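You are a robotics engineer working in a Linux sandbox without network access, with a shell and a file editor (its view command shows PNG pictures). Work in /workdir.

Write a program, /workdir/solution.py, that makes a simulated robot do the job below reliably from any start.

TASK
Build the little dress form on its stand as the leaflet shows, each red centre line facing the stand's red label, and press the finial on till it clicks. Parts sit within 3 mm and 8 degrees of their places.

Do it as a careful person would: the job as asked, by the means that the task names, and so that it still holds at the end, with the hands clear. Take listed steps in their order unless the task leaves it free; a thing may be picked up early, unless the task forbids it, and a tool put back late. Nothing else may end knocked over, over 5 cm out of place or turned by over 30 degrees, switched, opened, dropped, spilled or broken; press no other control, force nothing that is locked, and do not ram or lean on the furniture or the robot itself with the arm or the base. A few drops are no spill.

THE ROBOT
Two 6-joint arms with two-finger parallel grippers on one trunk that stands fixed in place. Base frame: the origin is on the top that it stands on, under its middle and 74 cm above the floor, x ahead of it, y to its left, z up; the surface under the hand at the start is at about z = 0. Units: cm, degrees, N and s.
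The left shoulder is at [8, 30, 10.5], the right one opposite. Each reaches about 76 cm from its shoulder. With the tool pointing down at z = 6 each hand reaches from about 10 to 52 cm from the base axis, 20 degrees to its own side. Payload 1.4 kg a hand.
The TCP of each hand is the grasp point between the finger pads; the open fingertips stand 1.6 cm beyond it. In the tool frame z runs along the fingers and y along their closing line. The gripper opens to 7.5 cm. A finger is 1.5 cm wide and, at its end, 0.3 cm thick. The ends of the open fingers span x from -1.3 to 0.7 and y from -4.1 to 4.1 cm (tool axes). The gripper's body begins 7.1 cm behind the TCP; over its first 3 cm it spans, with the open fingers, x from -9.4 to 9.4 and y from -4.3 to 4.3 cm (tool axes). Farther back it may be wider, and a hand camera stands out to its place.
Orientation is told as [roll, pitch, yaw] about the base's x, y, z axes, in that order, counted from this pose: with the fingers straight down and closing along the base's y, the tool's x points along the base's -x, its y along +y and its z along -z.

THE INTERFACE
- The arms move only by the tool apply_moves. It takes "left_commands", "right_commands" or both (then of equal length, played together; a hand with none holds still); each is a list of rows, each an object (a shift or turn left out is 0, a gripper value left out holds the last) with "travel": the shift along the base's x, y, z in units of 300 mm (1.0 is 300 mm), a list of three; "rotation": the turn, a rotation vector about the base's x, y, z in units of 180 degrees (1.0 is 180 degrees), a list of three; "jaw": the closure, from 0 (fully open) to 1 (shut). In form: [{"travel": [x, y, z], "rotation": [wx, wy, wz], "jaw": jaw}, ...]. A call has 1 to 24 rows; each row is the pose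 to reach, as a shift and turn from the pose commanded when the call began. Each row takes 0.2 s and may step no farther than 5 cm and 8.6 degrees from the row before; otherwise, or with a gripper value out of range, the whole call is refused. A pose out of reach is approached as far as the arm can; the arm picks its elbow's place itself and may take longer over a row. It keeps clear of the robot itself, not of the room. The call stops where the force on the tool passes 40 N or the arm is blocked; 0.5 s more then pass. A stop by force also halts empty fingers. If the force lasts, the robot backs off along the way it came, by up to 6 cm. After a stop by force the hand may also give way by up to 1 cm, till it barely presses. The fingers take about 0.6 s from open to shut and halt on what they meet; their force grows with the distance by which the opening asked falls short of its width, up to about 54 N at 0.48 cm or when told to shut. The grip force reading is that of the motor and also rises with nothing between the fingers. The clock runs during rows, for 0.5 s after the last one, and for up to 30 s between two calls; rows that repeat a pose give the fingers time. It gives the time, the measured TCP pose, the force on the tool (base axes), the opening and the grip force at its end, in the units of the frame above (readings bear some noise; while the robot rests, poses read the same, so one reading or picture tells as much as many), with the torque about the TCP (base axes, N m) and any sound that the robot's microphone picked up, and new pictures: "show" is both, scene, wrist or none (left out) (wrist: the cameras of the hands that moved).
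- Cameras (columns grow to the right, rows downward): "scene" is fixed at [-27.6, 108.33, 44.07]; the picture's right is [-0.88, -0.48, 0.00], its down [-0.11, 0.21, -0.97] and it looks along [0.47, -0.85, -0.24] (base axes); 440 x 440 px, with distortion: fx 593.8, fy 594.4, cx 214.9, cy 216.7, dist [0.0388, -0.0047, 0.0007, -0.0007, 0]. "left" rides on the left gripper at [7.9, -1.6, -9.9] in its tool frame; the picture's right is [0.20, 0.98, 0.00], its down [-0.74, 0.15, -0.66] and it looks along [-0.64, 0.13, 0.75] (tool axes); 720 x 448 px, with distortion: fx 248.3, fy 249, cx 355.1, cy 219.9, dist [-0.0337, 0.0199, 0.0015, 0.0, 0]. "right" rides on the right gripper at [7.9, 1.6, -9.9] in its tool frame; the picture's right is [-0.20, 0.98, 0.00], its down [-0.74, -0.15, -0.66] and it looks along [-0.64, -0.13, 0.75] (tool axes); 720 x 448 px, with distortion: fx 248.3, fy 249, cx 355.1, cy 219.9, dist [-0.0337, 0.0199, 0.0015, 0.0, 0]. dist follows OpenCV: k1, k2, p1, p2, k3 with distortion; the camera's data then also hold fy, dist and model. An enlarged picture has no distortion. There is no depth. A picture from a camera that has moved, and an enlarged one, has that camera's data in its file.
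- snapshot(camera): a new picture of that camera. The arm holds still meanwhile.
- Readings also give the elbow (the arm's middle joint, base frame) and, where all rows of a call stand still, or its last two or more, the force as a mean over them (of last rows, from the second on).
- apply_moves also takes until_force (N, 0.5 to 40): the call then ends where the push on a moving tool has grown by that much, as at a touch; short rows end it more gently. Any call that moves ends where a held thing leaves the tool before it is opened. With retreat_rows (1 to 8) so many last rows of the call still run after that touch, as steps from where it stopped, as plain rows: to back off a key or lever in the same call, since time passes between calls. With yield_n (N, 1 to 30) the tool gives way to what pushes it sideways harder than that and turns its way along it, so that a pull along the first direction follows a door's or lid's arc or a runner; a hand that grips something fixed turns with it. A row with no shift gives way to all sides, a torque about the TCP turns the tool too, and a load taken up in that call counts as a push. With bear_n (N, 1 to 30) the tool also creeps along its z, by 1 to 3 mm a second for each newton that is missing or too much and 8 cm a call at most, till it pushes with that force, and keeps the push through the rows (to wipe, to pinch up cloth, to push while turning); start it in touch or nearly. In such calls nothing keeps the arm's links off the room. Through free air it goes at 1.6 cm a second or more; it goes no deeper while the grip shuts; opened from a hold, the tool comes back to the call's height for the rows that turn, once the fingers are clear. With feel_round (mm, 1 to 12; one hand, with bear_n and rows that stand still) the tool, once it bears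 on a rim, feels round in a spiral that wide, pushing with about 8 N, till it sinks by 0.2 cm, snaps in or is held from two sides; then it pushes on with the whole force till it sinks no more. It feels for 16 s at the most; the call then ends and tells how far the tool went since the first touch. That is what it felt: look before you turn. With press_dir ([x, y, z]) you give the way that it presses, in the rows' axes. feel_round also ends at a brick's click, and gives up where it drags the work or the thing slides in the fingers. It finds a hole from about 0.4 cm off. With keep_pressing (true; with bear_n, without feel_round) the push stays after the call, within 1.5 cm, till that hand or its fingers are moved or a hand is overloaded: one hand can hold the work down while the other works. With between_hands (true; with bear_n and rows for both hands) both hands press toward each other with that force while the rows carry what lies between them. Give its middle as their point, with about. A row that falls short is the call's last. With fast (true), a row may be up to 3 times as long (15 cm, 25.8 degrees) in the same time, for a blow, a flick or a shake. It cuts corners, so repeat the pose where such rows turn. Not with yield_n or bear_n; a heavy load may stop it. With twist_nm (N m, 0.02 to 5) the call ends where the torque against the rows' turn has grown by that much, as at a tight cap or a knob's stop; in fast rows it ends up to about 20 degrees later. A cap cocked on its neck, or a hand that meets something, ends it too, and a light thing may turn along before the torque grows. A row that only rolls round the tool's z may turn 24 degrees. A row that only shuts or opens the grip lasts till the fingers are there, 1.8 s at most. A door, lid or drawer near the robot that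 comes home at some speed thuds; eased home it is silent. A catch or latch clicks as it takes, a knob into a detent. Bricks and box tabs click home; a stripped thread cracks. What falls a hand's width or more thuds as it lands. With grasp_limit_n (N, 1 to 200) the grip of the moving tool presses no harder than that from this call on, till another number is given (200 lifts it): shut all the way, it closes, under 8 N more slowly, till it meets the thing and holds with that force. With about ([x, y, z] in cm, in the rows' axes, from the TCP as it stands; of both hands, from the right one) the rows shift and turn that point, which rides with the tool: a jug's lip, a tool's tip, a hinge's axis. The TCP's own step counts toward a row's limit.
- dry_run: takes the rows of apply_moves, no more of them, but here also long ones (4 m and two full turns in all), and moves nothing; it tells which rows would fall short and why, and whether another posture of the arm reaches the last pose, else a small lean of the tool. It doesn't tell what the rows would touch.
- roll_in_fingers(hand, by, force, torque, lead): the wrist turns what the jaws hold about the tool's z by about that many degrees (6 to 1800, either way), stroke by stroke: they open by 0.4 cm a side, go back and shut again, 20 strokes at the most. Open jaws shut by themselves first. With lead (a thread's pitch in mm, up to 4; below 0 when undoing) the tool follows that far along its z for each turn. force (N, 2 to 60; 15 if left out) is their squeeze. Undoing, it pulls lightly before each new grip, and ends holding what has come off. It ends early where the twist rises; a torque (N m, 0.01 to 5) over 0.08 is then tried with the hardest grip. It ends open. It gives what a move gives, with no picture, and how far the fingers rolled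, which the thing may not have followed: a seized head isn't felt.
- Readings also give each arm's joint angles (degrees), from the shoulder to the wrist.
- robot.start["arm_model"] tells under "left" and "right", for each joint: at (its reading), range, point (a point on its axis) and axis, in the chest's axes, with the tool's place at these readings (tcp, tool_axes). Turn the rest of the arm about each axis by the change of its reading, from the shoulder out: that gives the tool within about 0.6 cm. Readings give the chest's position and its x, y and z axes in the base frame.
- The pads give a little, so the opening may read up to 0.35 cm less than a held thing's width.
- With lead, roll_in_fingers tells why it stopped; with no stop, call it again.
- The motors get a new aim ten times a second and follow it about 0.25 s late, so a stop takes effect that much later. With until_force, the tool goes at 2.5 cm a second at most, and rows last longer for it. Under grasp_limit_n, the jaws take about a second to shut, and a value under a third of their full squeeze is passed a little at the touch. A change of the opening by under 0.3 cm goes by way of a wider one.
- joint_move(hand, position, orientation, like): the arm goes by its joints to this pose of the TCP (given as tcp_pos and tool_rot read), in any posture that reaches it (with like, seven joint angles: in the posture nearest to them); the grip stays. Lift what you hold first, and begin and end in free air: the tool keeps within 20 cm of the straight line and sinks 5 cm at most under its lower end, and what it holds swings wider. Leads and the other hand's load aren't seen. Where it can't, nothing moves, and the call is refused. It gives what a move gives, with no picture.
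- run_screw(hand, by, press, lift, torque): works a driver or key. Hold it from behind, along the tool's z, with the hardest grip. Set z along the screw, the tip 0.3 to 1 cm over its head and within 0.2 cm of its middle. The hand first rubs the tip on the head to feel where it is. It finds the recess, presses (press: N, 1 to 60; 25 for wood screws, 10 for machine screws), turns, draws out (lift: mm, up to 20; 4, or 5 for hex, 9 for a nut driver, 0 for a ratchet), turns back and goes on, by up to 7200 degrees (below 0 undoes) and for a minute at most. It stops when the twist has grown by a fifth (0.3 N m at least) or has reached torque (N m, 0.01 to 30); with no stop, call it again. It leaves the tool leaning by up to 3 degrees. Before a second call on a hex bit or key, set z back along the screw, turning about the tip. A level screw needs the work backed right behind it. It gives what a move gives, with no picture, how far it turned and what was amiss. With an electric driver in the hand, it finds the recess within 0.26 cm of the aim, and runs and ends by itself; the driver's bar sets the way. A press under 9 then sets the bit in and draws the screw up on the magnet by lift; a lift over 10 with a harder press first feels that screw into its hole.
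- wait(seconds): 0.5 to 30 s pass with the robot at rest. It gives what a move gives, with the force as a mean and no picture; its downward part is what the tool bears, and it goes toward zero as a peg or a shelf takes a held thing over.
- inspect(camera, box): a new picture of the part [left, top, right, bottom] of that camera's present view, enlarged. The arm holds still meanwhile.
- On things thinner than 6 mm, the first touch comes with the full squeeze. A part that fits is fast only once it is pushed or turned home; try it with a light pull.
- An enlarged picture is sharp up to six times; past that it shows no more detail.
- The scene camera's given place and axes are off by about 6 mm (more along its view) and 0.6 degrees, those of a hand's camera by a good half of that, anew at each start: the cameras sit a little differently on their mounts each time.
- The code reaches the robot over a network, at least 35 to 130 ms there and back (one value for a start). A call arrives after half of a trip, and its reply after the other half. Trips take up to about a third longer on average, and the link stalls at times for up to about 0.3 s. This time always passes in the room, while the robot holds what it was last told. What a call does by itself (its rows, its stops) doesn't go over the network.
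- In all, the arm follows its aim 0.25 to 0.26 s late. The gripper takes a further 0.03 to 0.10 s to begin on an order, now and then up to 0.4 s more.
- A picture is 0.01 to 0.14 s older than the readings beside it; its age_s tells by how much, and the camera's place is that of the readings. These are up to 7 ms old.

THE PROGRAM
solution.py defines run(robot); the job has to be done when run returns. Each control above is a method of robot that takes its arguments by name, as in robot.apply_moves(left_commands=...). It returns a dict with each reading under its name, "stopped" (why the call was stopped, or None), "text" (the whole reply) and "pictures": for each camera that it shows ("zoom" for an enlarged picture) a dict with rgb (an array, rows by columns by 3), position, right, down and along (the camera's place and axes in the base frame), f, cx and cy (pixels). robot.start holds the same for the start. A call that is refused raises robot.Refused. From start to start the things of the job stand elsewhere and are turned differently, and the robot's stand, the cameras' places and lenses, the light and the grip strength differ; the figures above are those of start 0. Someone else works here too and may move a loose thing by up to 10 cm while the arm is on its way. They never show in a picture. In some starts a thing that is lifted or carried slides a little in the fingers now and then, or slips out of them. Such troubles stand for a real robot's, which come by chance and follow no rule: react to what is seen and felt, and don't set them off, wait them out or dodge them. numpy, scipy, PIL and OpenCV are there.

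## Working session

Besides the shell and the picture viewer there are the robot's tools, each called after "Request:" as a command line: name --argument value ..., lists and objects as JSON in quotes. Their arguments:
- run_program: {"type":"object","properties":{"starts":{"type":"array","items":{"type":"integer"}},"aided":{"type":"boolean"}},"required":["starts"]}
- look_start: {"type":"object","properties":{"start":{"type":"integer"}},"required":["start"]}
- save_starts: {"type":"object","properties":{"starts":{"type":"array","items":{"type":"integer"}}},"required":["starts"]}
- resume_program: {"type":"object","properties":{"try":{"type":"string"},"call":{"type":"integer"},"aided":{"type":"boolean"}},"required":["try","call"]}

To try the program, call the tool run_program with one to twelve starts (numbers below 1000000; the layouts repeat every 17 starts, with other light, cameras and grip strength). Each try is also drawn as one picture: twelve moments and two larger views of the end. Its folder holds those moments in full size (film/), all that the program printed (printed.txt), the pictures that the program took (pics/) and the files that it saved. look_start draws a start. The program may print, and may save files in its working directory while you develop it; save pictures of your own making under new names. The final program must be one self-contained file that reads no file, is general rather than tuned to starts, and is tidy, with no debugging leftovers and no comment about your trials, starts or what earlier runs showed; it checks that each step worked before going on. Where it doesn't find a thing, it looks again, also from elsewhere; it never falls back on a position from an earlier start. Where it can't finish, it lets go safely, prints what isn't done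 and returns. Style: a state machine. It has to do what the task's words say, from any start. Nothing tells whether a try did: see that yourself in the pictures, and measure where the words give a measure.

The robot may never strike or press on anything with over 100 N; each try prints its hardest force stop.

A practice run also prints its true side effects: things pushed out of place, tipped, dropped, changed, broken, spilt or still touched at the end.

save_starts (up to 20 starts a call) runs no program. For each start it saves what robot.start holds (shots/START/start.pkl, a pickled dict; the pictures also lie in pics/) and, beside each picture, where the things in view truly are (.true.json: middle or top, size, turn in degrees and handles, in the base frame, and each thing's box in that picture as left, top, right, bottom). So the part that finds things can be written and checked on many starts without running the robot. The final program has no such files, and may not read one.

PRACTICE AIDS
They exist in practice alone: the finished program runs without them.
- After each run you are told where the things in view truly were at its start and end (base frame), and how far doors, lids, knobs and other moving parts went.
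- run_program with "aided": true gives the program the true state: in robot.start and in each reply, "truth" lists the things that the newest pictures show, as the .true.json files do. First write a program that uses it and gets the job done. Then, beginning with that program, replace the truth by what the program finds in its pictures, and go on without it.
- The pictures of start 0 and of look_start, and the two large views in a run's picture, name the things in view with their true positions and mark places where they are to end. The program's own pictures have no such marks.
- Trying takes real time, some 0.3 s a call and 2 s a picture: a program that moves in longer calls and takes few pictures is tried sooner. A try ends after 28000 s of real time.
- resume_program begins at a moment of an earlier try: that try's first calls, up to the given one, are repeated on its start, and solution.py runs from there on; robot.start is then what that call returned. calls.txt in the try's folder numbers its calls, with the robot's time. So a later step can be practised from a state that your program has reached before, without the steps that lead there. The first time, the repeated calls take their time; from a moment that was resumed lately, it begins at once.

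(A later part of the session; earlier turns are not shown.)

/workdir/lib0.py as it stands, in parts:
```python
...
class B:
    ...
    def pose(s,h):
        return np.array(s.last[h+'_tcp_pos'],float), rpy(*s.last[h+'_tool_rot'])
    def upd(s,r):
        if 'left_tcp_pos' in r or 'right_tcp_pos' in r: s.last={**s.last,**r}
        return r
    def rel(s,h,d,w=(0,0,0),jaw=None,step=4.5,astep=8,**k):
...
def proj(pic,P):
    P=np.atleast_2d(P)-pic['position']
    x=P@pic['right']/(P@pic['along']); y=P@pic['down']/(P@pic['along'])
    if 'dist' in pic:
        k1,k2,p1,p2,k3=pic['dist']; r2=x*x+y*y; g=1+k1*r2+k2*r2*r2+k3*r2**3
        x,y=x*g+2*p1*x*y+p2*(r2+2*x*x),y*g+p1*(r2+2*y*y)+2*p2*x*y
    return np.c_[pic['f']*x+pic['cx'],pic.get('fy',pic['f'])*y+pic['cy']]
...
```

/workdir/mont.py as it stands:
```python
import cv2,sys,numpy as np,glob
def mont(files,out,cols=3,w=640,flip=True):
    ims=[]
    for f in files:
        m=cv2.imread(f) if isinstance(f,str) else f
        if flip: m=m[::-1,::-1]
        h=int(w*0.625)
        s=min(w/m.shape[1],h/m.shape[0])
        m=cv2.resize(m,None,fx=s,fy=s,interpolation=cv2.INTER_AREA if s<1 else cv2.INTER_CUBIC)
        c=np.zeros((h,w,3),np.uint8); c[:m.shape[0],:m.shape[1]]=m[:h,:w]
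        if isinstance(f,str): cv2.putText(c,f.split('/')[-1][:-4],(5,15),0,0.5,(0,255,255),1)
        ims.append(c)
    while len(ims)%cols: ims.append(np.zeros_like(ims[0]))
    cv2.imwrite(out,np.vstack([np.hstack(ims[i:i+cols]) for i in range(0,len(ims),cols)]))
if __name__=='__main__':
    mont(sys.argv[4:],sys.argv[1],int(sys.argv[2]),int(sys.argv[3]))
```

View /workdir/v/a.png

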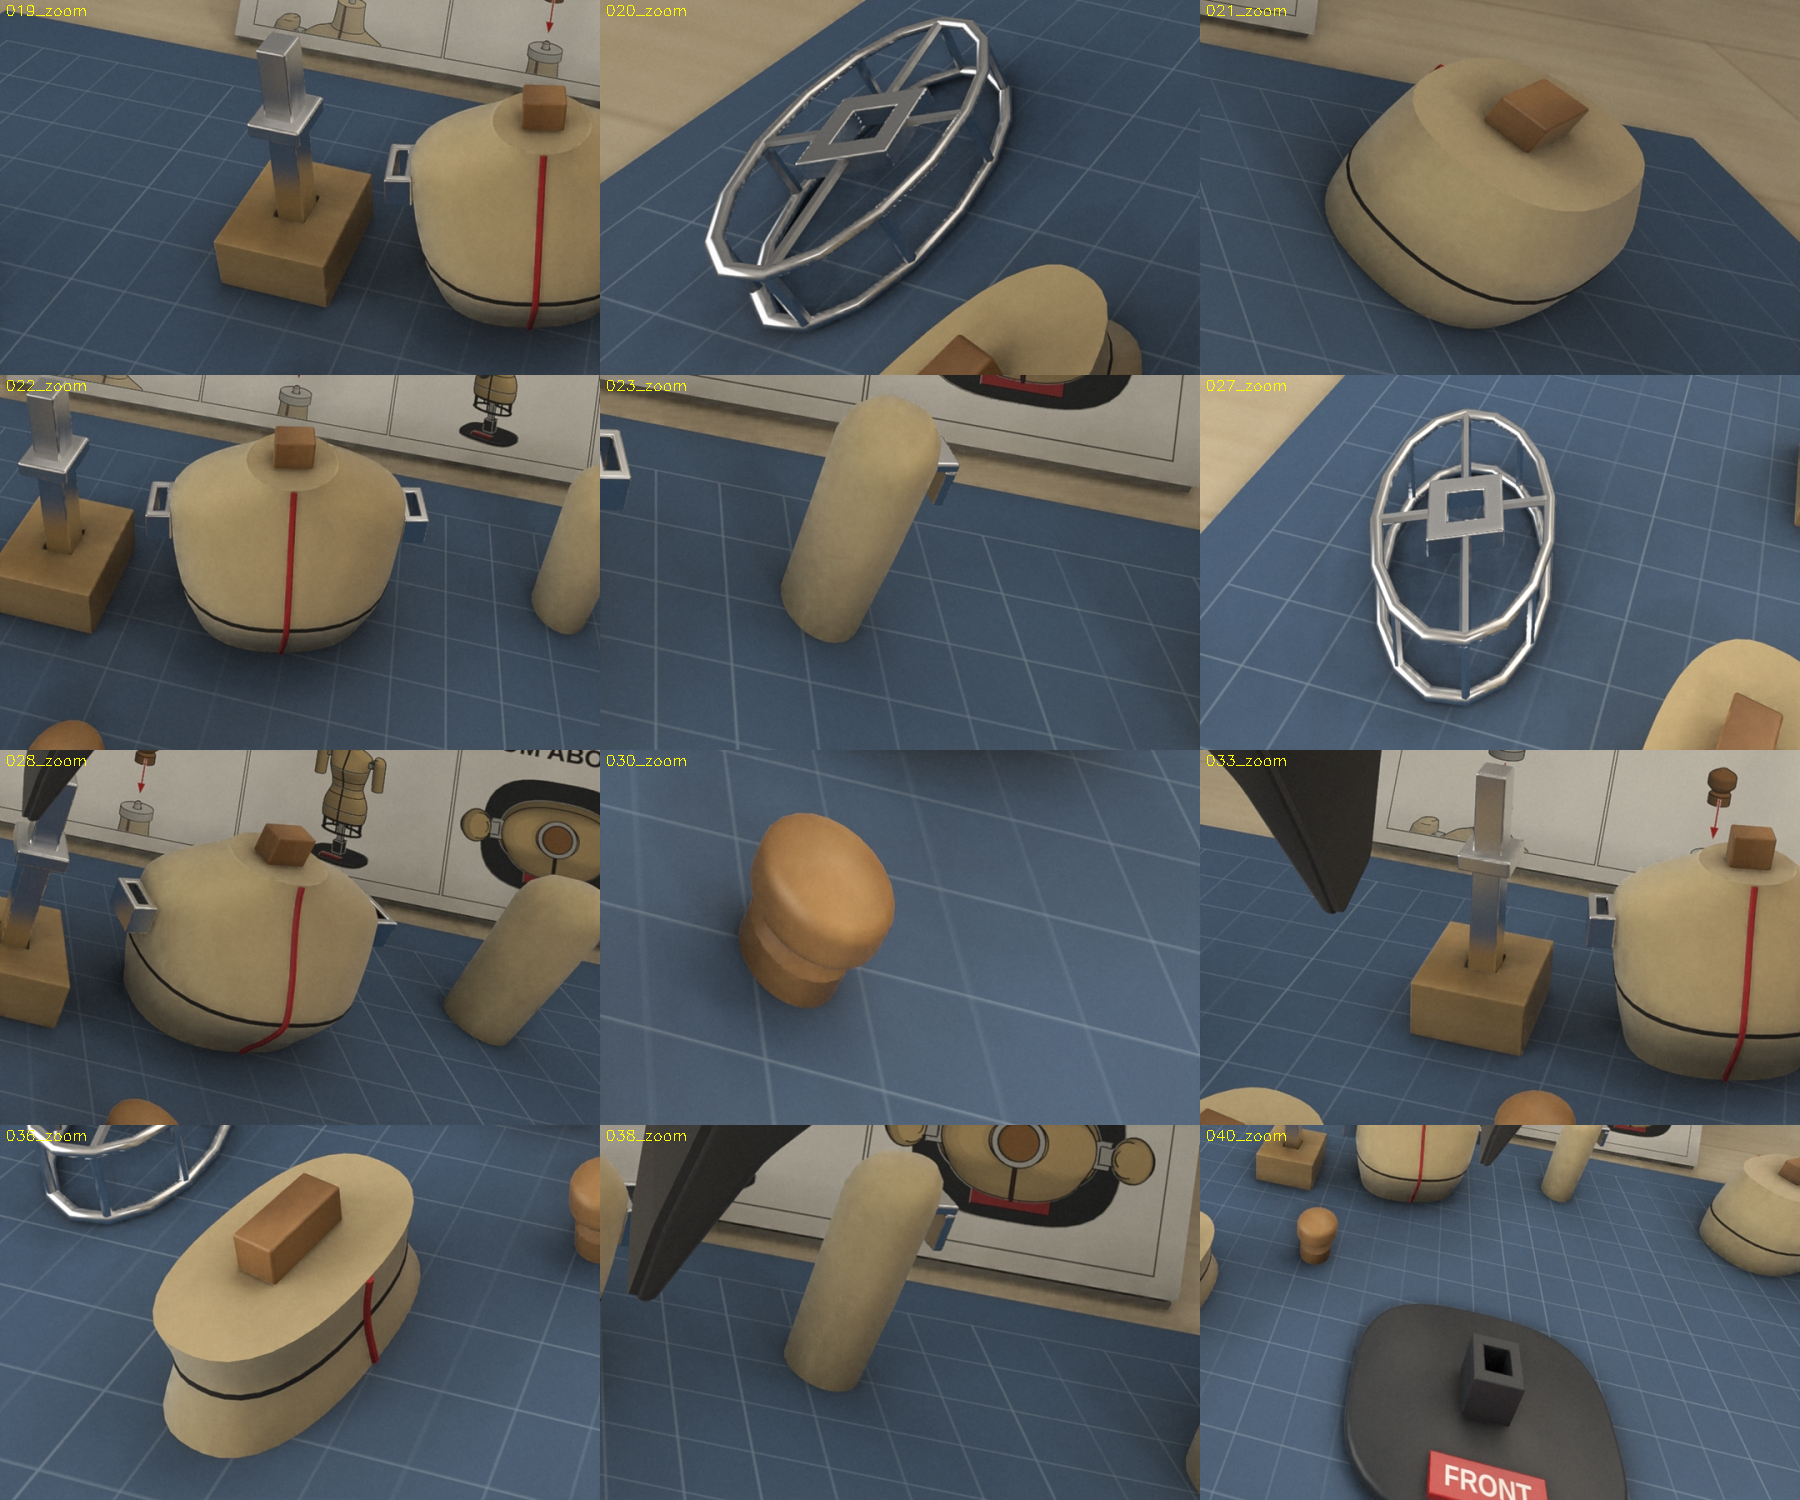

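```bash
cd /workdir; python3 --version; python3 -c "
import importlib
for m in ['torch','sklearn','numba','matplotlib','mujoco','PIL','skimage']:
    try: importlib.import_module(m); print(m,'yes')
    except Exception as e: print(m,'no')
"; which gcc g++ cc; cat runs/005_start11/pics/018_left.json; echo; cat runs/005_start11/pics/019_zoom.json; echo
cat > t1.py <<'E'
from lib0 import *
import json
def load(f):
    p={k:(np.array(v) if isinstance(v,list) else v) for k,v in json.load(open(f+'.json')).items()}
    p['rgb']=cv2.imread(f+'.png')[...,::-1].copy(); return p
def rect(p,x0,x1,y0,y1,s,z=0.6):
    X,Y=np.meshgrid(np.arange(x1,x0,-1/s),np.arange(y1,y0,-1/s),indexing='ij')
    P=np.c_[X.ravel(),Y.ravel(),np.full(X.size,z)]
    uv=proj(p,P); uv[(P-p['position'])@p['along']<1]=-10
    uv=uv.reshape(*X.shape,2).astype('f4')
    return cv2.remap(p['rgb'],uv[...,0],uv[...,1],cv2.INTER_CUBIC)
if __name__=='__main__':
    a=rect(load('shots/11/pics/000_scene'),10,60,-32,48,14)
    b=rect(load('runs/005_start11/pics/032_left'),10,60,-32,48,14)
    cv2.imwrite('v/a.png',np.vstack([a,b])[...,::-1])
E
python3 t1.py
```

```text
Python 3.13.15
torch no
sklearn no
numba no
matplotlib no
mujoco yes
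PIL yes
skimage no
{"position": [28.79, 10.2, 25.5], "right": [-0.1885, 0.9798, -0.0672], "down": [0.3958, 0.1385, 0.9079], "along": [0.8988, 0.1445, -0.4139], "f": 248.3, "cx": 355.1, "cy": 219.9, "fy": 249.0, "dist": [-0.0337, 0.0199, 0.0015, 0.0, 0], "model": "radial", "age_s": 0.022}
{"position": [28.79, 10.2, 25.48], "right": [-0.1885, 0.9799, -0.0665], "down": [0.3964, 0.1379, 0.9077], "along": [0.8986, 0.1447, -0.4144], "f": 882.7, "cx": 49.6, "cy": 584.3, "age_s": 0.035}which: no gcc in (/usr/local/sbin:/usr/local/bin:/usr/sbin:/usr/bin:/sbin:/bin)
which: no g++ in (/usr/local/sbin:/usr/local/bin:/usr/sbin:/usr/bin:/sbin:/bin)
which: no cc in (/usr/local/sbin:/usr/local/bin:/usr/sbin:/usr/bin:/sbin:/bin)
```

View /workdir/v/a.png

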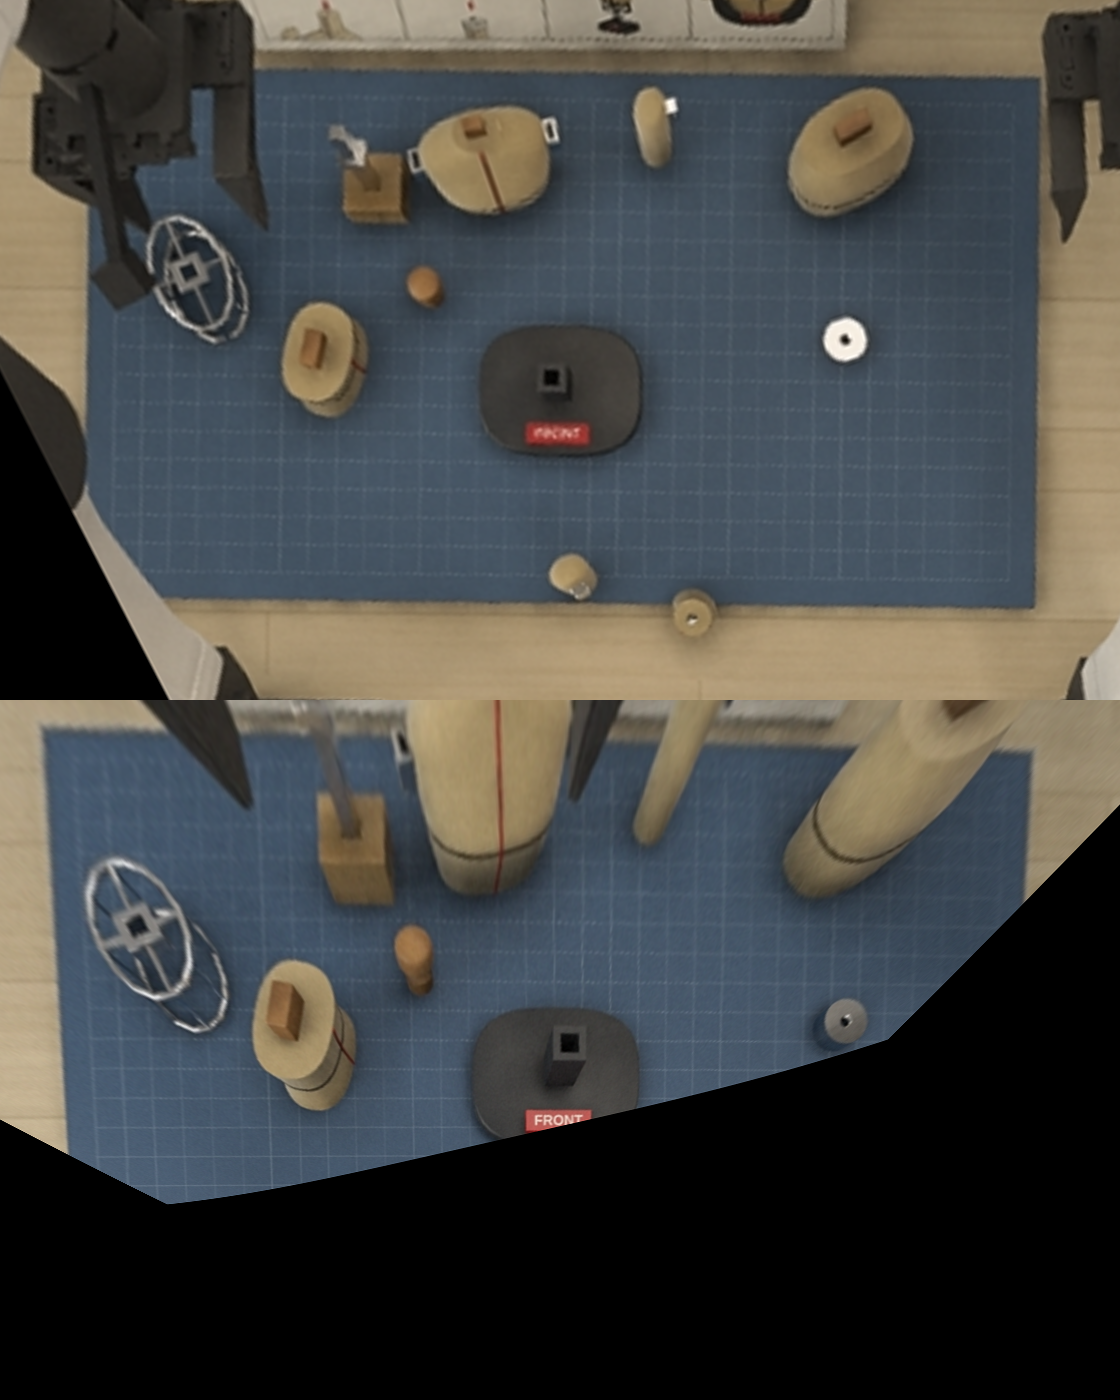

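```bash
cd /workdir; cat > kin.py <<'E'
import numpy as np, pickle
from scipy.spatial.transform import Rotation as Rot
R0=np.diag([-1.,1,-1])
def Rx(a): c,s=np.cos(np.radians(a)),np.sin(np.radians(a)); return np.array([[1,0,0],[0,c,-s],[0,s,c]])
def Ry(a): c,s=np.cos(np.radians(a)),np.sin(np.radians(a)); return np.array([[c,0,s],[0,1,0],[-s,0,c]])
def Rz(a): c,s=np.cos(np.radians(a)),np.sin(np.radians(a)); return np.array([[c,-s,0],[s,c,0],[0,0,1]])
def tool(psi,th): return Rz(psi)@Ry(-th)@R0
LO=np.array([-148,-88,2,-88,2,-118.]);HI=np.array([173,118,175,88,178,118.])
L1,L2,OFF,L3,L4,DX=26.4,25.22,13.76,7.54,16.31,4.4
def fk(h,q,full=False):
    sg=1 if h=='left' else -1
    R=Rz(-sg*q[0]); p=np.array([6,30*sg,10.5])+R@[2,0,0]; pts=[p]
    p=p+R@Ry(q[1])@[0,0,L1]; pts.append(p)
    p=p+R@Ry(q[1]+q[2]-OFF)@[0,0,L2]; pts.append(p)
    R=R@Ry(q[1]+q[2]+q[3]-180)
    p=p+R@[0,0,-L3]; pts.append(p)
    R=R@Rx(sg*(q[4]-90))@Rz(sg*q[5])
    p=p+R@[-DX,0,-L4]
    return (p,R@R0,pts) if full else (p,R@R0)
def ik(h,p,R):
    sg=1 if h=='left' else -1
    W=p-DX*R[:,0]-L4*R[:,2]-[6,30*sg,10.5]
    a=np.degrees(np.arctan2(W[1],W[0]))
    M=Rz(-a)@R@R0
    b=np.degrees(np.arcsin(np.clip(-M[1,2],-1,1))); pit=np.degrees(np.arctan2(M[0,2],M[2,2])); c=np.degrees(np.arctan2(M[1,0],M[1,1]))
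    r=np.hypot(W[0],W[1])-2+L3*np.sin(np.radians(pit)); z=W[2]+L3*np.cos(np.radians(pit))
    d=np.hypot(r,z); cs=(d*d-L1*L1-L2*L2)/(2*L1*L2)
    if abs(cs)>1: return None
    e=np.arccos(cs); q2=np.degrees(np.arctan2(r,z)-np.arctan2(L2*np.sin(e),L1+L2*np.cos(e))); q3=np.degrees(e)+OFF
    return np.array([-sg*a,q2,q3,pit+180-q2-q3,90+sg*b,sg*c])
def margin(q): return -99 if q is None else min((q-LO).min(),(HI-q).min())
if __name__=='__main__':
    np.set_printoptions(precision=2,suppress=True,linewidth=200)
    for s in (0,2,5):
        st=pickle.load(open(f'shots/{s}/start.pkl','rb'))
        for h in('left','right'):
            q=np.delete(st['arm_model'][h]['at'],2); p,R=fk(h,q)
            print(p,st[h+'_tcp_pos'],Rot.from_matrix(R@R0).as_euler('xyz',degrees=True),st[h+'_tool_rot'],ik(h,p,R)-q)
    p,R=fk('left',[34.9,20.8,29.2,85.2,115.8,24.1]);print(p,Rot.from_matrix(R@R0).as_euler('xyz',degrees=True))
    # minimal tilt by heading
    for ys in (-12,-2,3,8,18):
        print('stand y',ys,'left arm; min tilt with margin 4; headings',list(range(-150,91,30)))
        for z in (12,15,18,21,24,27,30,33,36):
            row=[]
            for psi in range(-150,91,30):
                ok=[t for t in range(0,91,1) if margin(ik('left',np.array([31.6,ys,z]),tool(psi,t)))>4]
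                row.append('%2d-%2d'%(ok[0],ok[-1]) if ok else '  -  ')
            print('  z',z,' '.join(row))
E
python3 kin.py
```

```text
[39.81 29.63 12.6 ] [39.8, 29.63, 12.43] [-0.45  1.05  0.04] [-0.5, 1.1, 0.0] [ 0.  0. -0.  0.  0.  0.]
[ 39.6  -29.66  12.65] [39.61, -29.64, 12.46] [ 0.33  2.2  -0.08] [0.3, 2.2, -0.1] [ 0.  0. -0.  0.  0.  0.]
[24.99 48.75 11.31] [25.0, 48.74, 11.15] [0.45 0.04 0.23] [0.5, 0.0, 0.2] [ 0.  0. -0.  0.  0.  0.]
[ 39.85 -29.64  12.  ] [39.85, -29.62, 11.82] [0.35 1.67 0.06] [0.4, 1.7, 0.1] [ 0.  0. -0.  0.  0.  0.]
[39.7  29.68 11.41] [39.71, 29.65, 11.23] [-0.31  1.27  0.07] [-0.3, 1.3, 0.1] [ 0. -0.  0.  0.  0.  0.]
[ 39.85 -29.62  12.07] [39.84, -29.61, 11.89] [0.41 1.75 0.04] [0.4, 1.7, 0.0] [-0. -0.  0. -0.  0. -0.]
[41.65 11.81 36.37] [ -0.52 -50.29   0.23]
stand y -12 left arm; min tilt with margin 4; headings [-150, -120, -90, -60, -30, 0, 30, 60, 90]
  z 12   -   27-90 19-90 17-90 18-90 26-90   -     -     -  
  z 15   -   36-90 23-90 21-90 23-90 33-90   -     -     -  
  z 18   -   44-90 28-90 25-90 28-90 41-90   -     -     -  
  z 21   -   53-90 33-90 30-90 33-90 49-90   -     -     -  
  z 24   -   60-90 39-90 35-90 38-90 56-90   -     -     -  
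  z 27   -   67-90 45-90 40-90 44-90 63-90   -     -     -  
  z 30   -   73-90 51-90 46-90 50-90 69-90   -     -     -  
  z 33   -   78-90 57-90 51-90 56-90 75-90   -     -     -  
  z 36   -   82-90 63-90 57-90 62-90 80-90   -     -     -  
stand y -2 left arm; min tilt with margin 4; headings [-150, -120, -90, -60, -30, 0, 30, 60, 90]
  z 12  0- 6  4-84  5-90  5-90  5-90  4-90  2-51  0- 4   -  
  z 15   -   18-84 11-90 10-90 10-90 12-90   -     -     -  
  z 18   -   35-84 17-90 15-90 15-90 20-90   -     -     -  
  z 21   -   54-81 24-90 20-90 21-90 29-90   -     -     -  
  z 24   -     -   30-90 25-90 26-90 37-90   -     -     -  
  z 27   -     -   37-90 31-90 32-90 45-90   -     -     -  
  z 30   -     -   43-90 36-90 38-90 52-90   -     -     -  
  z 33   -     -   50-90 42-90 44-90 59-90   -     -     -  
  z 36   -     -   56-90 48-90 50-90 65-90   -     -     -  
stand y 3 left arm; min tilt with margin 4; headings [-150, -120, -90, -60, -30, 0, 30, 60, 90]
  z 12  0-15  0-74  0-90  0-90  0-90  0-90  0-68  0-14   -  
  z 15   -    9-69  6-90  6-90  6-90  6-90 11-59   -     -  
  z 18   -   40-56 13-90 11-90 11-90 14-90   -     -     -  
  z 21   -     -   21-90 17-90 17-90 22-90   -     -     -  
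  z 24   -     -   29-90 23-90 23-90 30-90   -     -     -  
  z 27   -     -   37-90 28-90 29-90 39-90   -     -     -  
  z 30   -     -   44-90 34-90 35-90 46-90   -     -     -  
  z 33   -     -   51-90 40-90 40-90 53-90   -     -     -  
  z 36   -     -   57-90 46-90 46-90 60-90   -     -     -  
stand y 8 left arm; min tilt with margin 4; headings [-150, -120, -90, -60, -30, 0, 30, 60, 90]
  z 12  0-17  0-61  0-90  0-90  0-90  0-90  0-75  0-24   -  
  z 15  0- 4  0-49  2-90  2-90  2-90  2-90  0-73  0- 6   -  
  z 18   -     -   11-90  9-90  8-90 10-90 21-66   -     -  
  z 21   -     -   20-90 15-90 14-90 18-90   -     -     -  
  z 24   -     -   30-90 21-90 20-90 26-90   -     -     -  
  z 27   -     -   40-90 27-90 27-90 34-90   -     -     -  
  z 30   -     -   48-90 34-90 33-90 41-90   -     -     -  
  z 33   -     -   56-90 40-90 38-90 49-90   -     -     -  
  z 36   -     -   63-90 46-90 44-90 55-90   -     -     -  
stand y 18 left arm; min tilt with margin 4; headings [-150, -120, -90, -60, -30, 0, 30, 60, 90]
  z 12   -    0-34  0-75  0-89  0-80  0-85  0-84  0-48  0-12
  z 15   -    0-17  0-75  0-90  0-87  0-90  0-84  0-33  0- 6
  z 18   -     -   11-70  6-90  5-90  6-90  8-84   -     -  
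  z 21   -     -   35-59 15-90 12-90 13-90 21-84   -     -  
  z 24   -     -     -   23-90 19-90 21-90 36-84   -     -  
  z 27   -     -     -   31-90 25-90 28-90 53-84   -     -  
  z 30   -     -     -   39-90 32-90 35-90 74-84   -     -  
  z 33   -     -     -   46-90 38-90 42-90   -     -     -  
  z 36   -     -     -   53-90 44-90 48-90   -     -     -  
```

```bash
cd /workdir; sed -i 's/26.4,25.22,13.76,7.54,16.31,4.4/26.4,25.22,13.76,7.54,16.48,4.4/' kin.py; cat > lib1.py <<'E'
import time
class B2(B):
    def q(s,h): return np.delete(s.last[h+'_joint angles'],2)
    def jgo(s,h,q1,jaw=None,**k):
        q0=s.q(h); p0,Ra=fk(h,q0)
        n=1
        while True:
            W=[fk(h,q0+(q1-q0)*i/n) for i in range(n+1)]
            if all(np.linalg.norm(a[0]-b[0])<4.5 and Rot.from_matrix(a[1]@b[1].T).magnitude()<np.radians(8) for a,b in zip(W,W[1:])): break
            n+=1
        for c in range(0,n,24):
            rows=[dict(travel=list((p-W[c][0])/30),rotation=list(Rot.from_matrix(R@W[c][1].T).as_rotvec()/np.pi)) for p,R in W[c+1:c+25]]
            if jaw is not None:
                for r in rows: r['jaw']=jaw
            r=s.upd(s.r.apply_moves(**{h+'_commands':rows},**k))
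            if r['stopped']: print('STOP',r['stopped'])
        return r
    def go(s,h,p,R,**k):
        q=ik(h,np.array(p,float),R); assert margin(q)>0,(p,q)
        return s.jgo(h,q,**k)
    def rec(s,h,r,tag=''):
        pic=list(r['pictures'].values())[0]
        s.log=getattr(s,'log',[])
        d={k:v for k,v in s.last.items() if k not in('pictures','text','arm_model')}
        s.log.append(dict(h=h,tag=tag,pic=pic,rd=d,truth=r.get('truth')))
        return pic
    def snap(s,h,tag=''): return s.rec(h,s.r.snapshot(camera=h),tag)
    def dump(s): pickle.dump(s.log,open('log.pkl','wb'))
E
cat > mk.sh <<'E'
#!/bin/bash
(cat lib0.py; sed '/^if __name__/,$d' kin.py; cat lib1.py; cat $1) > solution.py
E
chmod +x mk.sh; cat > e1.py <<'E'
def run(robot):
    b=B2(robot); rng=np.random.default_rng(1)
    T=robot.start['truth']; ys=[t for t in T if 'board' in t['name']][0]['centre'][1]
    for h,sg in(('left',1),('right',-1)):
        b.go(h,[25,sg*45,22],tool(0,25))
    for h,sg in(('left',1),('right',-1)):
        n=0
        while n<30:
            p=np.array([rng.uniform(22,48),sg*rng.uniform(-15,35),rng.uniform(15,34)]); R=tool(rng.uniform(-100,100),rng.uniform(-10,45))
            q=ik(h,p,R)
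            if margin(q)<5: continue
            c=p+R@[7.9,0,-9.9]; d=R@[-.3,0,.95]; g=c-d*c[2]/d[2]
            if not(20<g[0]<52 and abs(g[1]-ys)<28): continue
            q0=b.q(h)
            if min(fk(h,q0+(q-q0)*t)[0][2] for t in np.linspace(0,1,9))<14.5: continue
            if max(fk(h,q0+(q-q0)*t)[0][0] for t in np.linspace(0,1,9))>51: continue
            b.jgo(h,q); b.upd(robot.wait(seconds=0.5)); b.snap(h,'rand'); n+=1
            print(h,(b.q(h)-q).round(1),(b.pose(h)[0]-p).round(2),b.last[h+'_force'])
        b.go(h,[31,ys+sg*4,22],tool(-sg*40,30))
        for ax in range(3):
            for d in [.1]*5+[-.1]*8+[.1]*3:
                b.rel(h,np.eye(3)[ax]*d); print(ax,d,b.pose(h)[0],b.q(h),b.last[h+'_force'])
                if h=='left': b.snap(h,'step')
        b.go(h,[25,sg*45,22],tool(0,25))
    b.dump()
E
./mk.sh e1.py
```

```text
(no output)
```

Request:
run_program --starts '[11]' --aided true

```text
start 11: the program ran to its end; ended at 276 s after 330 calls; force stops 0; side effects: none; picture: runs/006_start11/film.png
truly, at the start (base frame, cm): square form pole middle [45.6, 21.0, 5.4], turned -90.0 degrees; skirt cage middle [38.9, 33.4, 2.1], turned 25.0 degrees; hip section middle [47.7, -12.4, 4.0], turned 121.0 degrees; waist section middle [33.4, 24.4, 2.8], turned -11.0 degrees; bust section middle [46.5, 12.5, 4.8], turned -77.0 degrees; neck section middle [15.6, -1.7, 2.3], turned -124.0 degrees; form arm middle [49.1, 1.0, 4.2], turned 103.0 degrees; form arm middle [17.8, 6.2, 4.2], turned 32.0 degrees; neck plate middle [35.4, -12.2, 1.0], turned -13.0 degrees; wooden finial middle [38.5, 17.3, 2.1], turned 35.0 degrees; blue project board middle [35.6, 8.0, 1.4], turned -90.0 degrees; small form stand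 middle [31.6, 8.0, 2.6], turned -90.0 degrees; dress form leaflet middle [65.9, 9.2, 13.3], turned -89.0 degrees
truly, at the end (base frame, cm): square form pole middle [45.6, 21.0, 5.4], turned -90.0 degrees; skirt cage middle [38.9, 33.4, 2.1], turned 25.0 degrees; hip section middle [47.7, -12.4, 4.0], turned 121.0 degrees; waist section middle [33.4, 24.4, 2.8], turned -11.0 degrees; bust section middle [46.5, 12.5, 4.8], turned -77.0 degrees; neck section middle [15.6, -1.7, 2.3], turned -124.0 degrees; form arm middle [49.1, 1.0, 4.2], turned 103.0 degrees; form arm middle [17.8, 6.2, 4.2], turned 32.0 degrees; neck plate middle [35.4, -12.2, 1.0], turned -13.0 degrees; wooden finial middle [38.5, 17.3, 2.1], turned 35.0 degrees; small form stand middle [31.6, 8.0, 2.6], turned -90.0 degrees; blue project board middle [35.6, 8.0, 1.4], turned -90.0 degrees
0 0.1 [31.05  3.82 21.74] [55.3 19.3 62.7 68.9 98.  13.5] [-1.7, -0.1, -0.8]
1 0.1 [31.04  3.9  21.83] [55.4 19.3 62.5 68.9 98.1 13.5] [-0.7, 0.2, -0.7]
1 0.1 [31.07  3.99 21.95] [55.4 19.3 62.2 68.9 98.1 13.5] [-0.8, -1.0, -0.7]
1 0.1 [31.11  4.11 22.02] [55.4 19.5 61.9 68.9 98.1 13.5] [-0.7, -1.4, -0.9]
1 0.1 [31.08  4.14 22.01] [55.5 19.6 61.9 68.9 98.1 13.5] [-0.5, -0.6, -0.4]
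1 0.1 [31.11  4.34 22.11] [55.6 20.  61.  69.1 98.1 13.6] [2.4, 1.2, 0.8]
1 -0.1 [31.14  4.31 22.08] [55.5 20.1 61.  69.2 98.1 13.6] [0.2, 0.0, -0.3]
1 -0.1 [31.09  4.2  21.87] [55.5 19.9 61.5 69.1 98.1 13.6] [0.3, 0.8, 1.5]
1 -0.1 [31.16  4.1  21.8 ] [55.3 19.9 61.7 69.1 98.  13.5] [0.4, 0.6, 1.5]
1 -0.1 [31.14  3.99 21.86] [55.3 19.7 61.9 69.1 98.  13.5] [1.8, 2.6, 2.0]
1 -0.1 [31.07  3.93 21.79] [55.3 19.5 62.2 69.1 98.  13.5] [0.0, 0.8, 0.5]
1 -0.1 [31.09  3.77 21.77] [55.2 19.2 62.7 68.9 97.9 13.4] [1.8, 3.3, 2.4]
1 -0.1 [31.09  3.73 21.79] [55.1 19.1 62.8 68.9 98.  13.4] [0.5, 1.3, 1.6]
1 -0.1 [31.06  3.69 21.72] [55.1 19.  63.1 68.8 98.  13.4] [0.7, 1.4, 0.8]
1 0.1 [31.09  3.69 21.62] [55.1 19.  63.2 68.7 98.  13.4] [-2.1, -1.6, -1.9]
1 0.1 [30.97  3.79 21.72] [55.4 19.  63.2 68.7 98.1 13.5] [1.4, 1.7, 1.8]
1 0.1 [30.97  3.89 21.87] [55.4 19.  62.8 68.7 98.1 13.5] [0.7, -0.3, 1.1]
2 0.1 [31.06  3.88 22.08] [55.3 19.1 62.3 68.9 98.  13.5] [-1.2, -0.6, -1.6]
2 0.1 [31.05  3.91 22.23] [55.3 19.2 61.8 69.2 98.  13.5] [-1.3, -1.1, -0.9]
2 0.1 [31.06  3.86 22.32] [55.3 19.1 61.6 69.4 98.  13.5] [-0.1, -0.7, -0.6]
2 0.1 [31.17  3.83 22.42] [55.1 19.3 61.2 69.6 98.  13.4] [-2.0, -2.3, -3.1]
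2 0.1 [31.    3.93 22.58] [55.4 19.3 60.8 69.9 98.1 13.5] [0.4, 0.5, 0.4]
2 -0.1 [31.12  3.86 22.56] [55.2 19.3 60.9 69.8 98.  13.4] [-1.1, 0.6, -0.2]
2 -0.1 [31.1   3.84 22.44] [55.2 19.3 61.2 69.7 98.  13.4] [1.1, 1.7, 2.3]
2 -0.1 [31.05  3.85 22.28] [55.3 19.3 61.5 69.6 98.  13.5] [-0.1, 0.2, 0.1]
2 -0.1 [31.12  3.83 22.11] [55.2 19.3 61.8 69.3 98.  13.4] [-0.7, -0.4, 0.5]
2 -0.1 [31.05  3.87 22.01] [55.3 19.3 62.1 69.2 98.  13.5] [0.0, 0.5, 0.4]
2 -0.1 [31.06  3.88 21.81] [55.3 19.3 62.5 68.9 98.  13.5] [0.6, 1.1, 0.3]
2 -0.1 [31.02  3.87 21.61] [55.3 19.2 63.1 68.6 98.  13.5] [-0.3, -0.9, 0.3]
2 -0.1 [31.16  3.88 21.52] [55.1 19.1 63.5 68.1 98.  13.4] [2.0, 3.0, 1.6]
2 0.1 [31.12  3.88 21.44] [55.2 19.2 63.6 68.1 98.  13.4] [-0.5, 0.9, 0.5]
2 0.1 [31.09  3.96 21.55] [55.3 19.2 63.4 68.2 98.1 13.5] [-1.0, 0.1, -1.1]
2 0.1 [31.12  3.95 21.72] [55.3 19.2 63.  68.4 98.  13.5] [-0.9, 0.5, 0.3]
```

```bash
cd /workdir; ls runs/*/log.pkl; cat $(ls -d runs/*|tail -1)/printed.txt | head -82
```

```text
runs/006_start11/log.pkl
left [-0.2 -0.2  0.1  0.2 -0.  -0.2] [-0.1   0.03  0.04] [-0.6, 0.5, -0.7]
left [-0.   0.5 -0.5 -0.2 -0.3 -0.6] [ 0.17 -0.31 -0.  ] [1.1, 0.4, -0.3]
left [ 0.3  0.1 -0.2  0.1 -0.1  0. ] [-0.04 -0.15  0.06] [0.6, 0.0, -0.1]
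left [ 0.1 -0.5  0.6  0.1  0.7  0.8] [-0.24  0.22 -0.07] [-1.6, -0.6, -1.2]
left [ 0.   0.4 -0.3 -0.  -0.6 -0.7] [ 0.1  -0.19 -0.  ] [-0.4, -0.3, 0.2]
left [-0.7  0.1  0.3 -0.4 -0.1  0.3] [ 0.31  0.14 -0.15] [0.4, -0.8, 0.5]
left [ 0.1 -1.4  1.2 -0.1 -0.3 -0.5] [-0.45 -0.13  0.31] [-1.0, 0.3, -0.5]
left [-0.4  0.6  0.  -0.2 -0.3 -0.1] [ 0.16  0.09 -0.25] [0.3, 0.9, 0.4]
left [-0.1 -0.5  0.3 -0.6  0.2 -0. ] [0.05 0.08 0.09] [0.5, -0.4, -1.1]
left [ 0.1  0.1 -0.1  0.2 -0.4  0.2] [-0.09 -0.15 -0.02] [0.4, -0.4, 0.6]
left [ 0.2  0.  -0.5 -0.1  0.5  0.2] [0.21 0.   0.2 ] [0.3, -0.7, -0.2]
left [-0.2 -0.3  0.4  0.6  0.5 -0.1] [-0.25  0.43 -0.06] [-0.6, 0.4, -0.1]
left [ 0.2  0.3 -0.2  0.1 -0.1 -0.4] [ 0.   -0.19 -0.04] [-1.0, 0.1, -0.4]
left [ 0.8  0.4 -0.4 -0.6  0.1  0.5] [ 0.3  -0.44 -0.04] [1.1, -0.1, 0.5]
left [-0.  -0.5  0.2  0.4 -0.5  0.3] [-0.23  0.2   0.13] [0.0, 1.2, 0.3]
left [-0.3 -0.1  0.2 -0.9  0.6  0.2] [ 0.36  0.15 -0.04] [-0.4, 0.1, 1.3]
left [-0.6 -0.3 -0.2  1.  -0.3 -0.8] [-0.31  0.11  0.13] [0.4, -0.6, 0.7]
left [-0.1 -0.1  0.8 -0.8 -0.5 -0.4] [ 0.02 -0.14 -0.25] [-0.8, 0.6, 0.2]
left [ 0.   0.5 -1.1  0.7 -0.3 -0.3] [ 0.06 -0.1   0.11] [-1.3, 0.9, 0.0]
left [-0.1  0.6 -0.3  0.6  0.1  0.2] [ 0.03  0.04 -0.15] [-0.2, -0.5, 0.6]
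left [ 0.3  0.3 -0.3  0.3  0.   0.2] [-0.01 -0.11 -0.  ] [0.2, 0.2, 0.6]
left [-0.4 -1.5  1.7 -1.3  0.4  0.3] [0.11 0.36 0.07] [-0.2, -0.1, 0.3]
left [ 0.2  0.5  0.2 -0.2 -1.1 -0.3] [-0.17 -0.36 -0.35] [-0.3, 0.3, 0.1]
left [-0.  -0.  -0.4  0.2  0.5  0.4] [0.08 0.09 0.21] [-0.5, 0.0, 1.4]
left [-0.5 -0.1 -0.2  0.3 -0.3 -0.4] [-0.04  0.01  0.17] [0.3, -0.4, 1.8]
left [-0.  -0.5  0.8 -0.5 -0.4 -0.5] [-0.15  0.12 -0.12] [-0.8, 1.3, -0.7]
left [ 0.6  0.2 -0.4  0.2  0.9  0.8] [ 0.1  -0.09  0.06] [0.5, 0.1, -0.3]
left [-0.7  0.   0.   0.  -0.7 -0.5] [ 0.02  0.01 -0.03] [-0.4, 0.6, -0.3]
left [ 0.  -0.   0.3 -0.5 -0.2 -0.1] [ 0.05 -0.09 -0.1 ] [0.3, 0.1, 0.2]
left [ 0.1 -0.5  0.2 -0.4  0.6  0.2] [-0.03  0.    0.26] [0.1, 0.0, -0.9]
0 0.1 [30.85 12.02 21.84] [34.7 -6.8 91.6 65.8 86.7 -4.5] [-0.4, 0.1, -0.6]
0 0.1 [30.9  12.1  21.85] [34.6 -6.8 91.6 65.8 86.7 -4.5] [-0.4, 0.4, -0.9]
0 0.1 [30.93 12.14 21.85] [34.5 -6.8 91.6 65.8 86.7 -4.6] [-0.2, -0.4, -0.3]
0 0.1 [30.99 12.1  21.81] [34.5 -6.7 91.6 65.8 86.7 -4.6] [-0.3, 0.0, -1.1]
0 0.1 [31.09 12.15 21.79] [34.3 -6.5 91.4 65.8 86.7 -4.7] [-1.5, 0.3, 0.7]
0 -0.1 [31.07 12.13 21.8 ] [34.4 -6.6 91.4 65.8 86.7 -4.7] [-0.7, -0.4, -0.2]
0 -0.1 [31.05 12.09 21.79] [34.5 -6.5 91.4 65.8 86.7 -4.7] [-1.0, -0.3, -2.7]
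0 -0.1 [31.01 12.05 21.8 ] [34.6 -6.6 91.4 65.8 86.8 -4.6] [0.6, -0.4, 0.7]
0 -0.1 [30.94 12.09 21.8 ] [34.6 -6.7 91.6 65.8 86.7 -4.7] [0.3, 0.3, -0.6]
0 -0.1 [30.87 12.06 21.84] [34.7 -6.8 91.6 65.8 86.8 -4.6] [1.7, -1.3, 1.1]
0 -0.1 [30.75 12.04 21.85] [34.9 -7.1 91.8 65.8 86.8 -4.4] [0.7, -0.2, 0.6]
0 -0.1 [30.75 12.04 21.84] [34.9 -7.1 91.8 65.8 86.8 -4.4] [0.2, -0.1, 0.4]
0 -0.1 [30.6  11.99 21.8 ] [35.1 -7.3 92.2 65.7 86.9 -4.3] [0.7, -0.3, -0.4]
0 0.1 [30.63 12.01 21.78] [35.  -7.3 92.2 65.7 86.9 -4.3] [0.9, -0.3, 0.7]
0 0.1 [30.63 12.   21.78] [35.1 -7.3 92.2 65.7 86.9 -4.3] [0.3, 0.3, 0.1]
0 0.1 [30.7  12.04 21.77] [34.9 -7.2 92.1 65.6 86.9 -4.3] [-0.1, 0.8, -1.1]
1 0.1 [30.78 12.14 21.78] [34.7 -7.2 92.1 65.6 86.8 -4.5] [-0.4, -0.7, -0.2]
1 0.1 [30.82 12.19 21.78] [34.6 -7.2 92.1 65.6 86.8 -4.5] [-0.3, -0.8, 0.7]
1 0.1 [30.85 12.24 21.76] [34.5 -7.2 92.1 65.7 86.9 -4.7] [0.5, 0.5, -0.6]
1 0.1 [30.93 12.37 21.78] [34.2 -7.3 92.2 65.7 86.8 -4.9] [0.4, 0.1, 1.1]
1 0.1 [30.91 12.39 21.82] [34.2 -7.4 92.2 65.7 86.8 -4.9] [-0.1, 0.1, 0.7]
1 -0.1 [30.91 12.37 21.76] [34.2 -7.4 92.3 65.6 86.8 -4.9] [0.6, -0.8, 0.7]
1 -0.1 [30.88 12.32 21.77] [34.4 -7.4 92.3 65.6 86.8 -4.9] [0.1, 0.8, 0.0]
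1 -0.1 [30.85 12.26 21.77] [34.5 -7.3 92.3 65.6 86.9 -4.8] [-0.4, -0.5, -0.1]
1 -0.1 [30.81 12.21 21.77] [34.6 -7.4 92.3 65.6 86.9 -4.7] [-0.8, 0.2, 0.6]
1 -0.1 [30.82 12.2  21.78] [34.6 -7.3 92.2 65.6 86.9 -4.7] [-0.3, 1.4, -0.6]
1 -0.1 [30.74 12.04 21.79] [34.9 -7.3 92.1 65.6 86.9 -4.4] [-0.2, -0.4, -0.5]
1 -0.1 [30.73 11.91 21.82] [35.1 -7.1 91.9 65.6 87.  -4.2] [-1.2, 0.5, -0.4]
1 -0.1 [30.71 11.86 21.84] [35.3 -7.1 91.9 65.6 87.  -4.1] [-1.0, 0.8, -1.6]
1 0.1 [30.74 11.89 21.85] [35.1 -7.1 91.9 65.6 86.9 -4.2] [-0.9, 0.5, -0.5]
1 0.1 [30.77 11.96 21.85] [35.  -7.1 91.9 65.6 86.9 -4.2] [-0.6, -0.6, -0.7]
1 0.1 [30.81 11.98 21.83] [34.9 -7.1 91.9 65.6 86.9 -4.3] [-0.5, -0.6, 0.2]
2 0.1 [30.84 11.98 21.88] [34.9 -7.1 91.8 65.6 86.9 -4.2] [-2.8, 0.7, -2.3]
2 0.1 [30.92 11.92 22.03] [34.9 -6.9 91.3 65.7 86.9 -4.2] [0.3, 0.0, 0.0]
2 0.1 [30.88 11.94 22.12] [34.9 -6.9 91.1 66.  86.9 -4.2] [-0.7, 0.9, -0.6]
2 0.1 [30.98 12.03 22.32] [34.6 -6.8 90.6 66.3 86.8 -4.4] [-2.2, 0.5, -3.6]
2 0.1 [30.97 12.   22.34] [34.7 -6.8 90.6 66.2 86.9 -4.3] [0.4, -0.1, -1.0]
2 -0.1 [30.97 12.   22.34] [34.7 -6.8 90.6 66.2 86.9 -4.3] [0.5, 0.2, -0.3]
2 -0.1 [30.97 11.99 22.34] [34.7 -6.8 90.6 66.2 86.9 -4.3] [-0.6, 0.3, -0.7]
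2 -0.1 [30.97 11.99 22.34] [34.7 -6.8 90.6 66.2 86.9 -4.3] [-0.2, -0.2, 0.7]
2 -0.1 [30.88 12.   22.12] [34.8 -6.9 91.  66.1 86.9 -4.3] [1.6, -1.1, 2.0]
2 -0.1 [30.86 12.06 21.89] [34.7 -6.8 91.5 66.  86.9 -4.3] [0.5, -0.6, 1.2]
2 -0.1 [30.94 12.04 21.79] [34.7 -6.8 91.7 65.7 86.8 -4.3] [0.4, 0.0, 1.4]
2 -0.1 [30.87 12.04 21.66] [34.8 -6.9 92.  65.5 86.9 -4.3] [1.4, 0.0, 0.4]
2 -0.1 [30.87 12.06 21.5 ] [34.8 -6.9 92.4 65.3 86.9 -4.3] [0.0, -0.5, -0.6]
2 0.1 [30.85 12.02 21.5 ] [34.8 -6.9 92.4 65.3 86.9 -4.3] [-0.1, -0.4, 0.3]
2 0.1 [30.95 11.96 21.73] [34.8 -6.9 92.  65.3 86.9 -4.3] [0.1, 0.7, -0.3]
2 0.1 [30.95 11.96 21.74] [34.8 -6.9 92.  65.3 86.9 -4.3] [-0.2, 0.2, 0.1]
right [ 0.2  0.1 -0.   0.2 -0.2  0.3] [-0.11  0.14 -0.03] [-0.1, -0.1, -0.7]
right [-0.2 -0.1 -0.3  0.5 -0.3 -0.6] [ 0.03 -0.16  0.12] [-0.3, -0.4, 1.4]
right [ 0.6  0.2 -0.2 -0.5  0.3  0.1] [0.16 0.26 0.06] [0.4, 0.1, 0.4]
right [-0.4 -0.   0.1  0.4 -0.4  0.3] [-0.06 -0.29 -0.14] [-0.4, -0.8, -1.3]
```

```bash
cd /workdir; ls; cat > t2.py <<'E'
from t1 import *
L=pickle.load(open('runs/006_start11/log.pkl','rb'))
from mont import mont
mont([L[i]['pic']['rgb'][...,::-1] for i in (0,3,7,12,40,80)],'v/a.png',2,720,flip=False)
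E
python3 t2.py
```

```text
e1.py
kin.py
lay.py
lib0.py
lib1.py
mk.sh
mont.py
pics
runs
shots
solution.py
start0
t1.py
v
```

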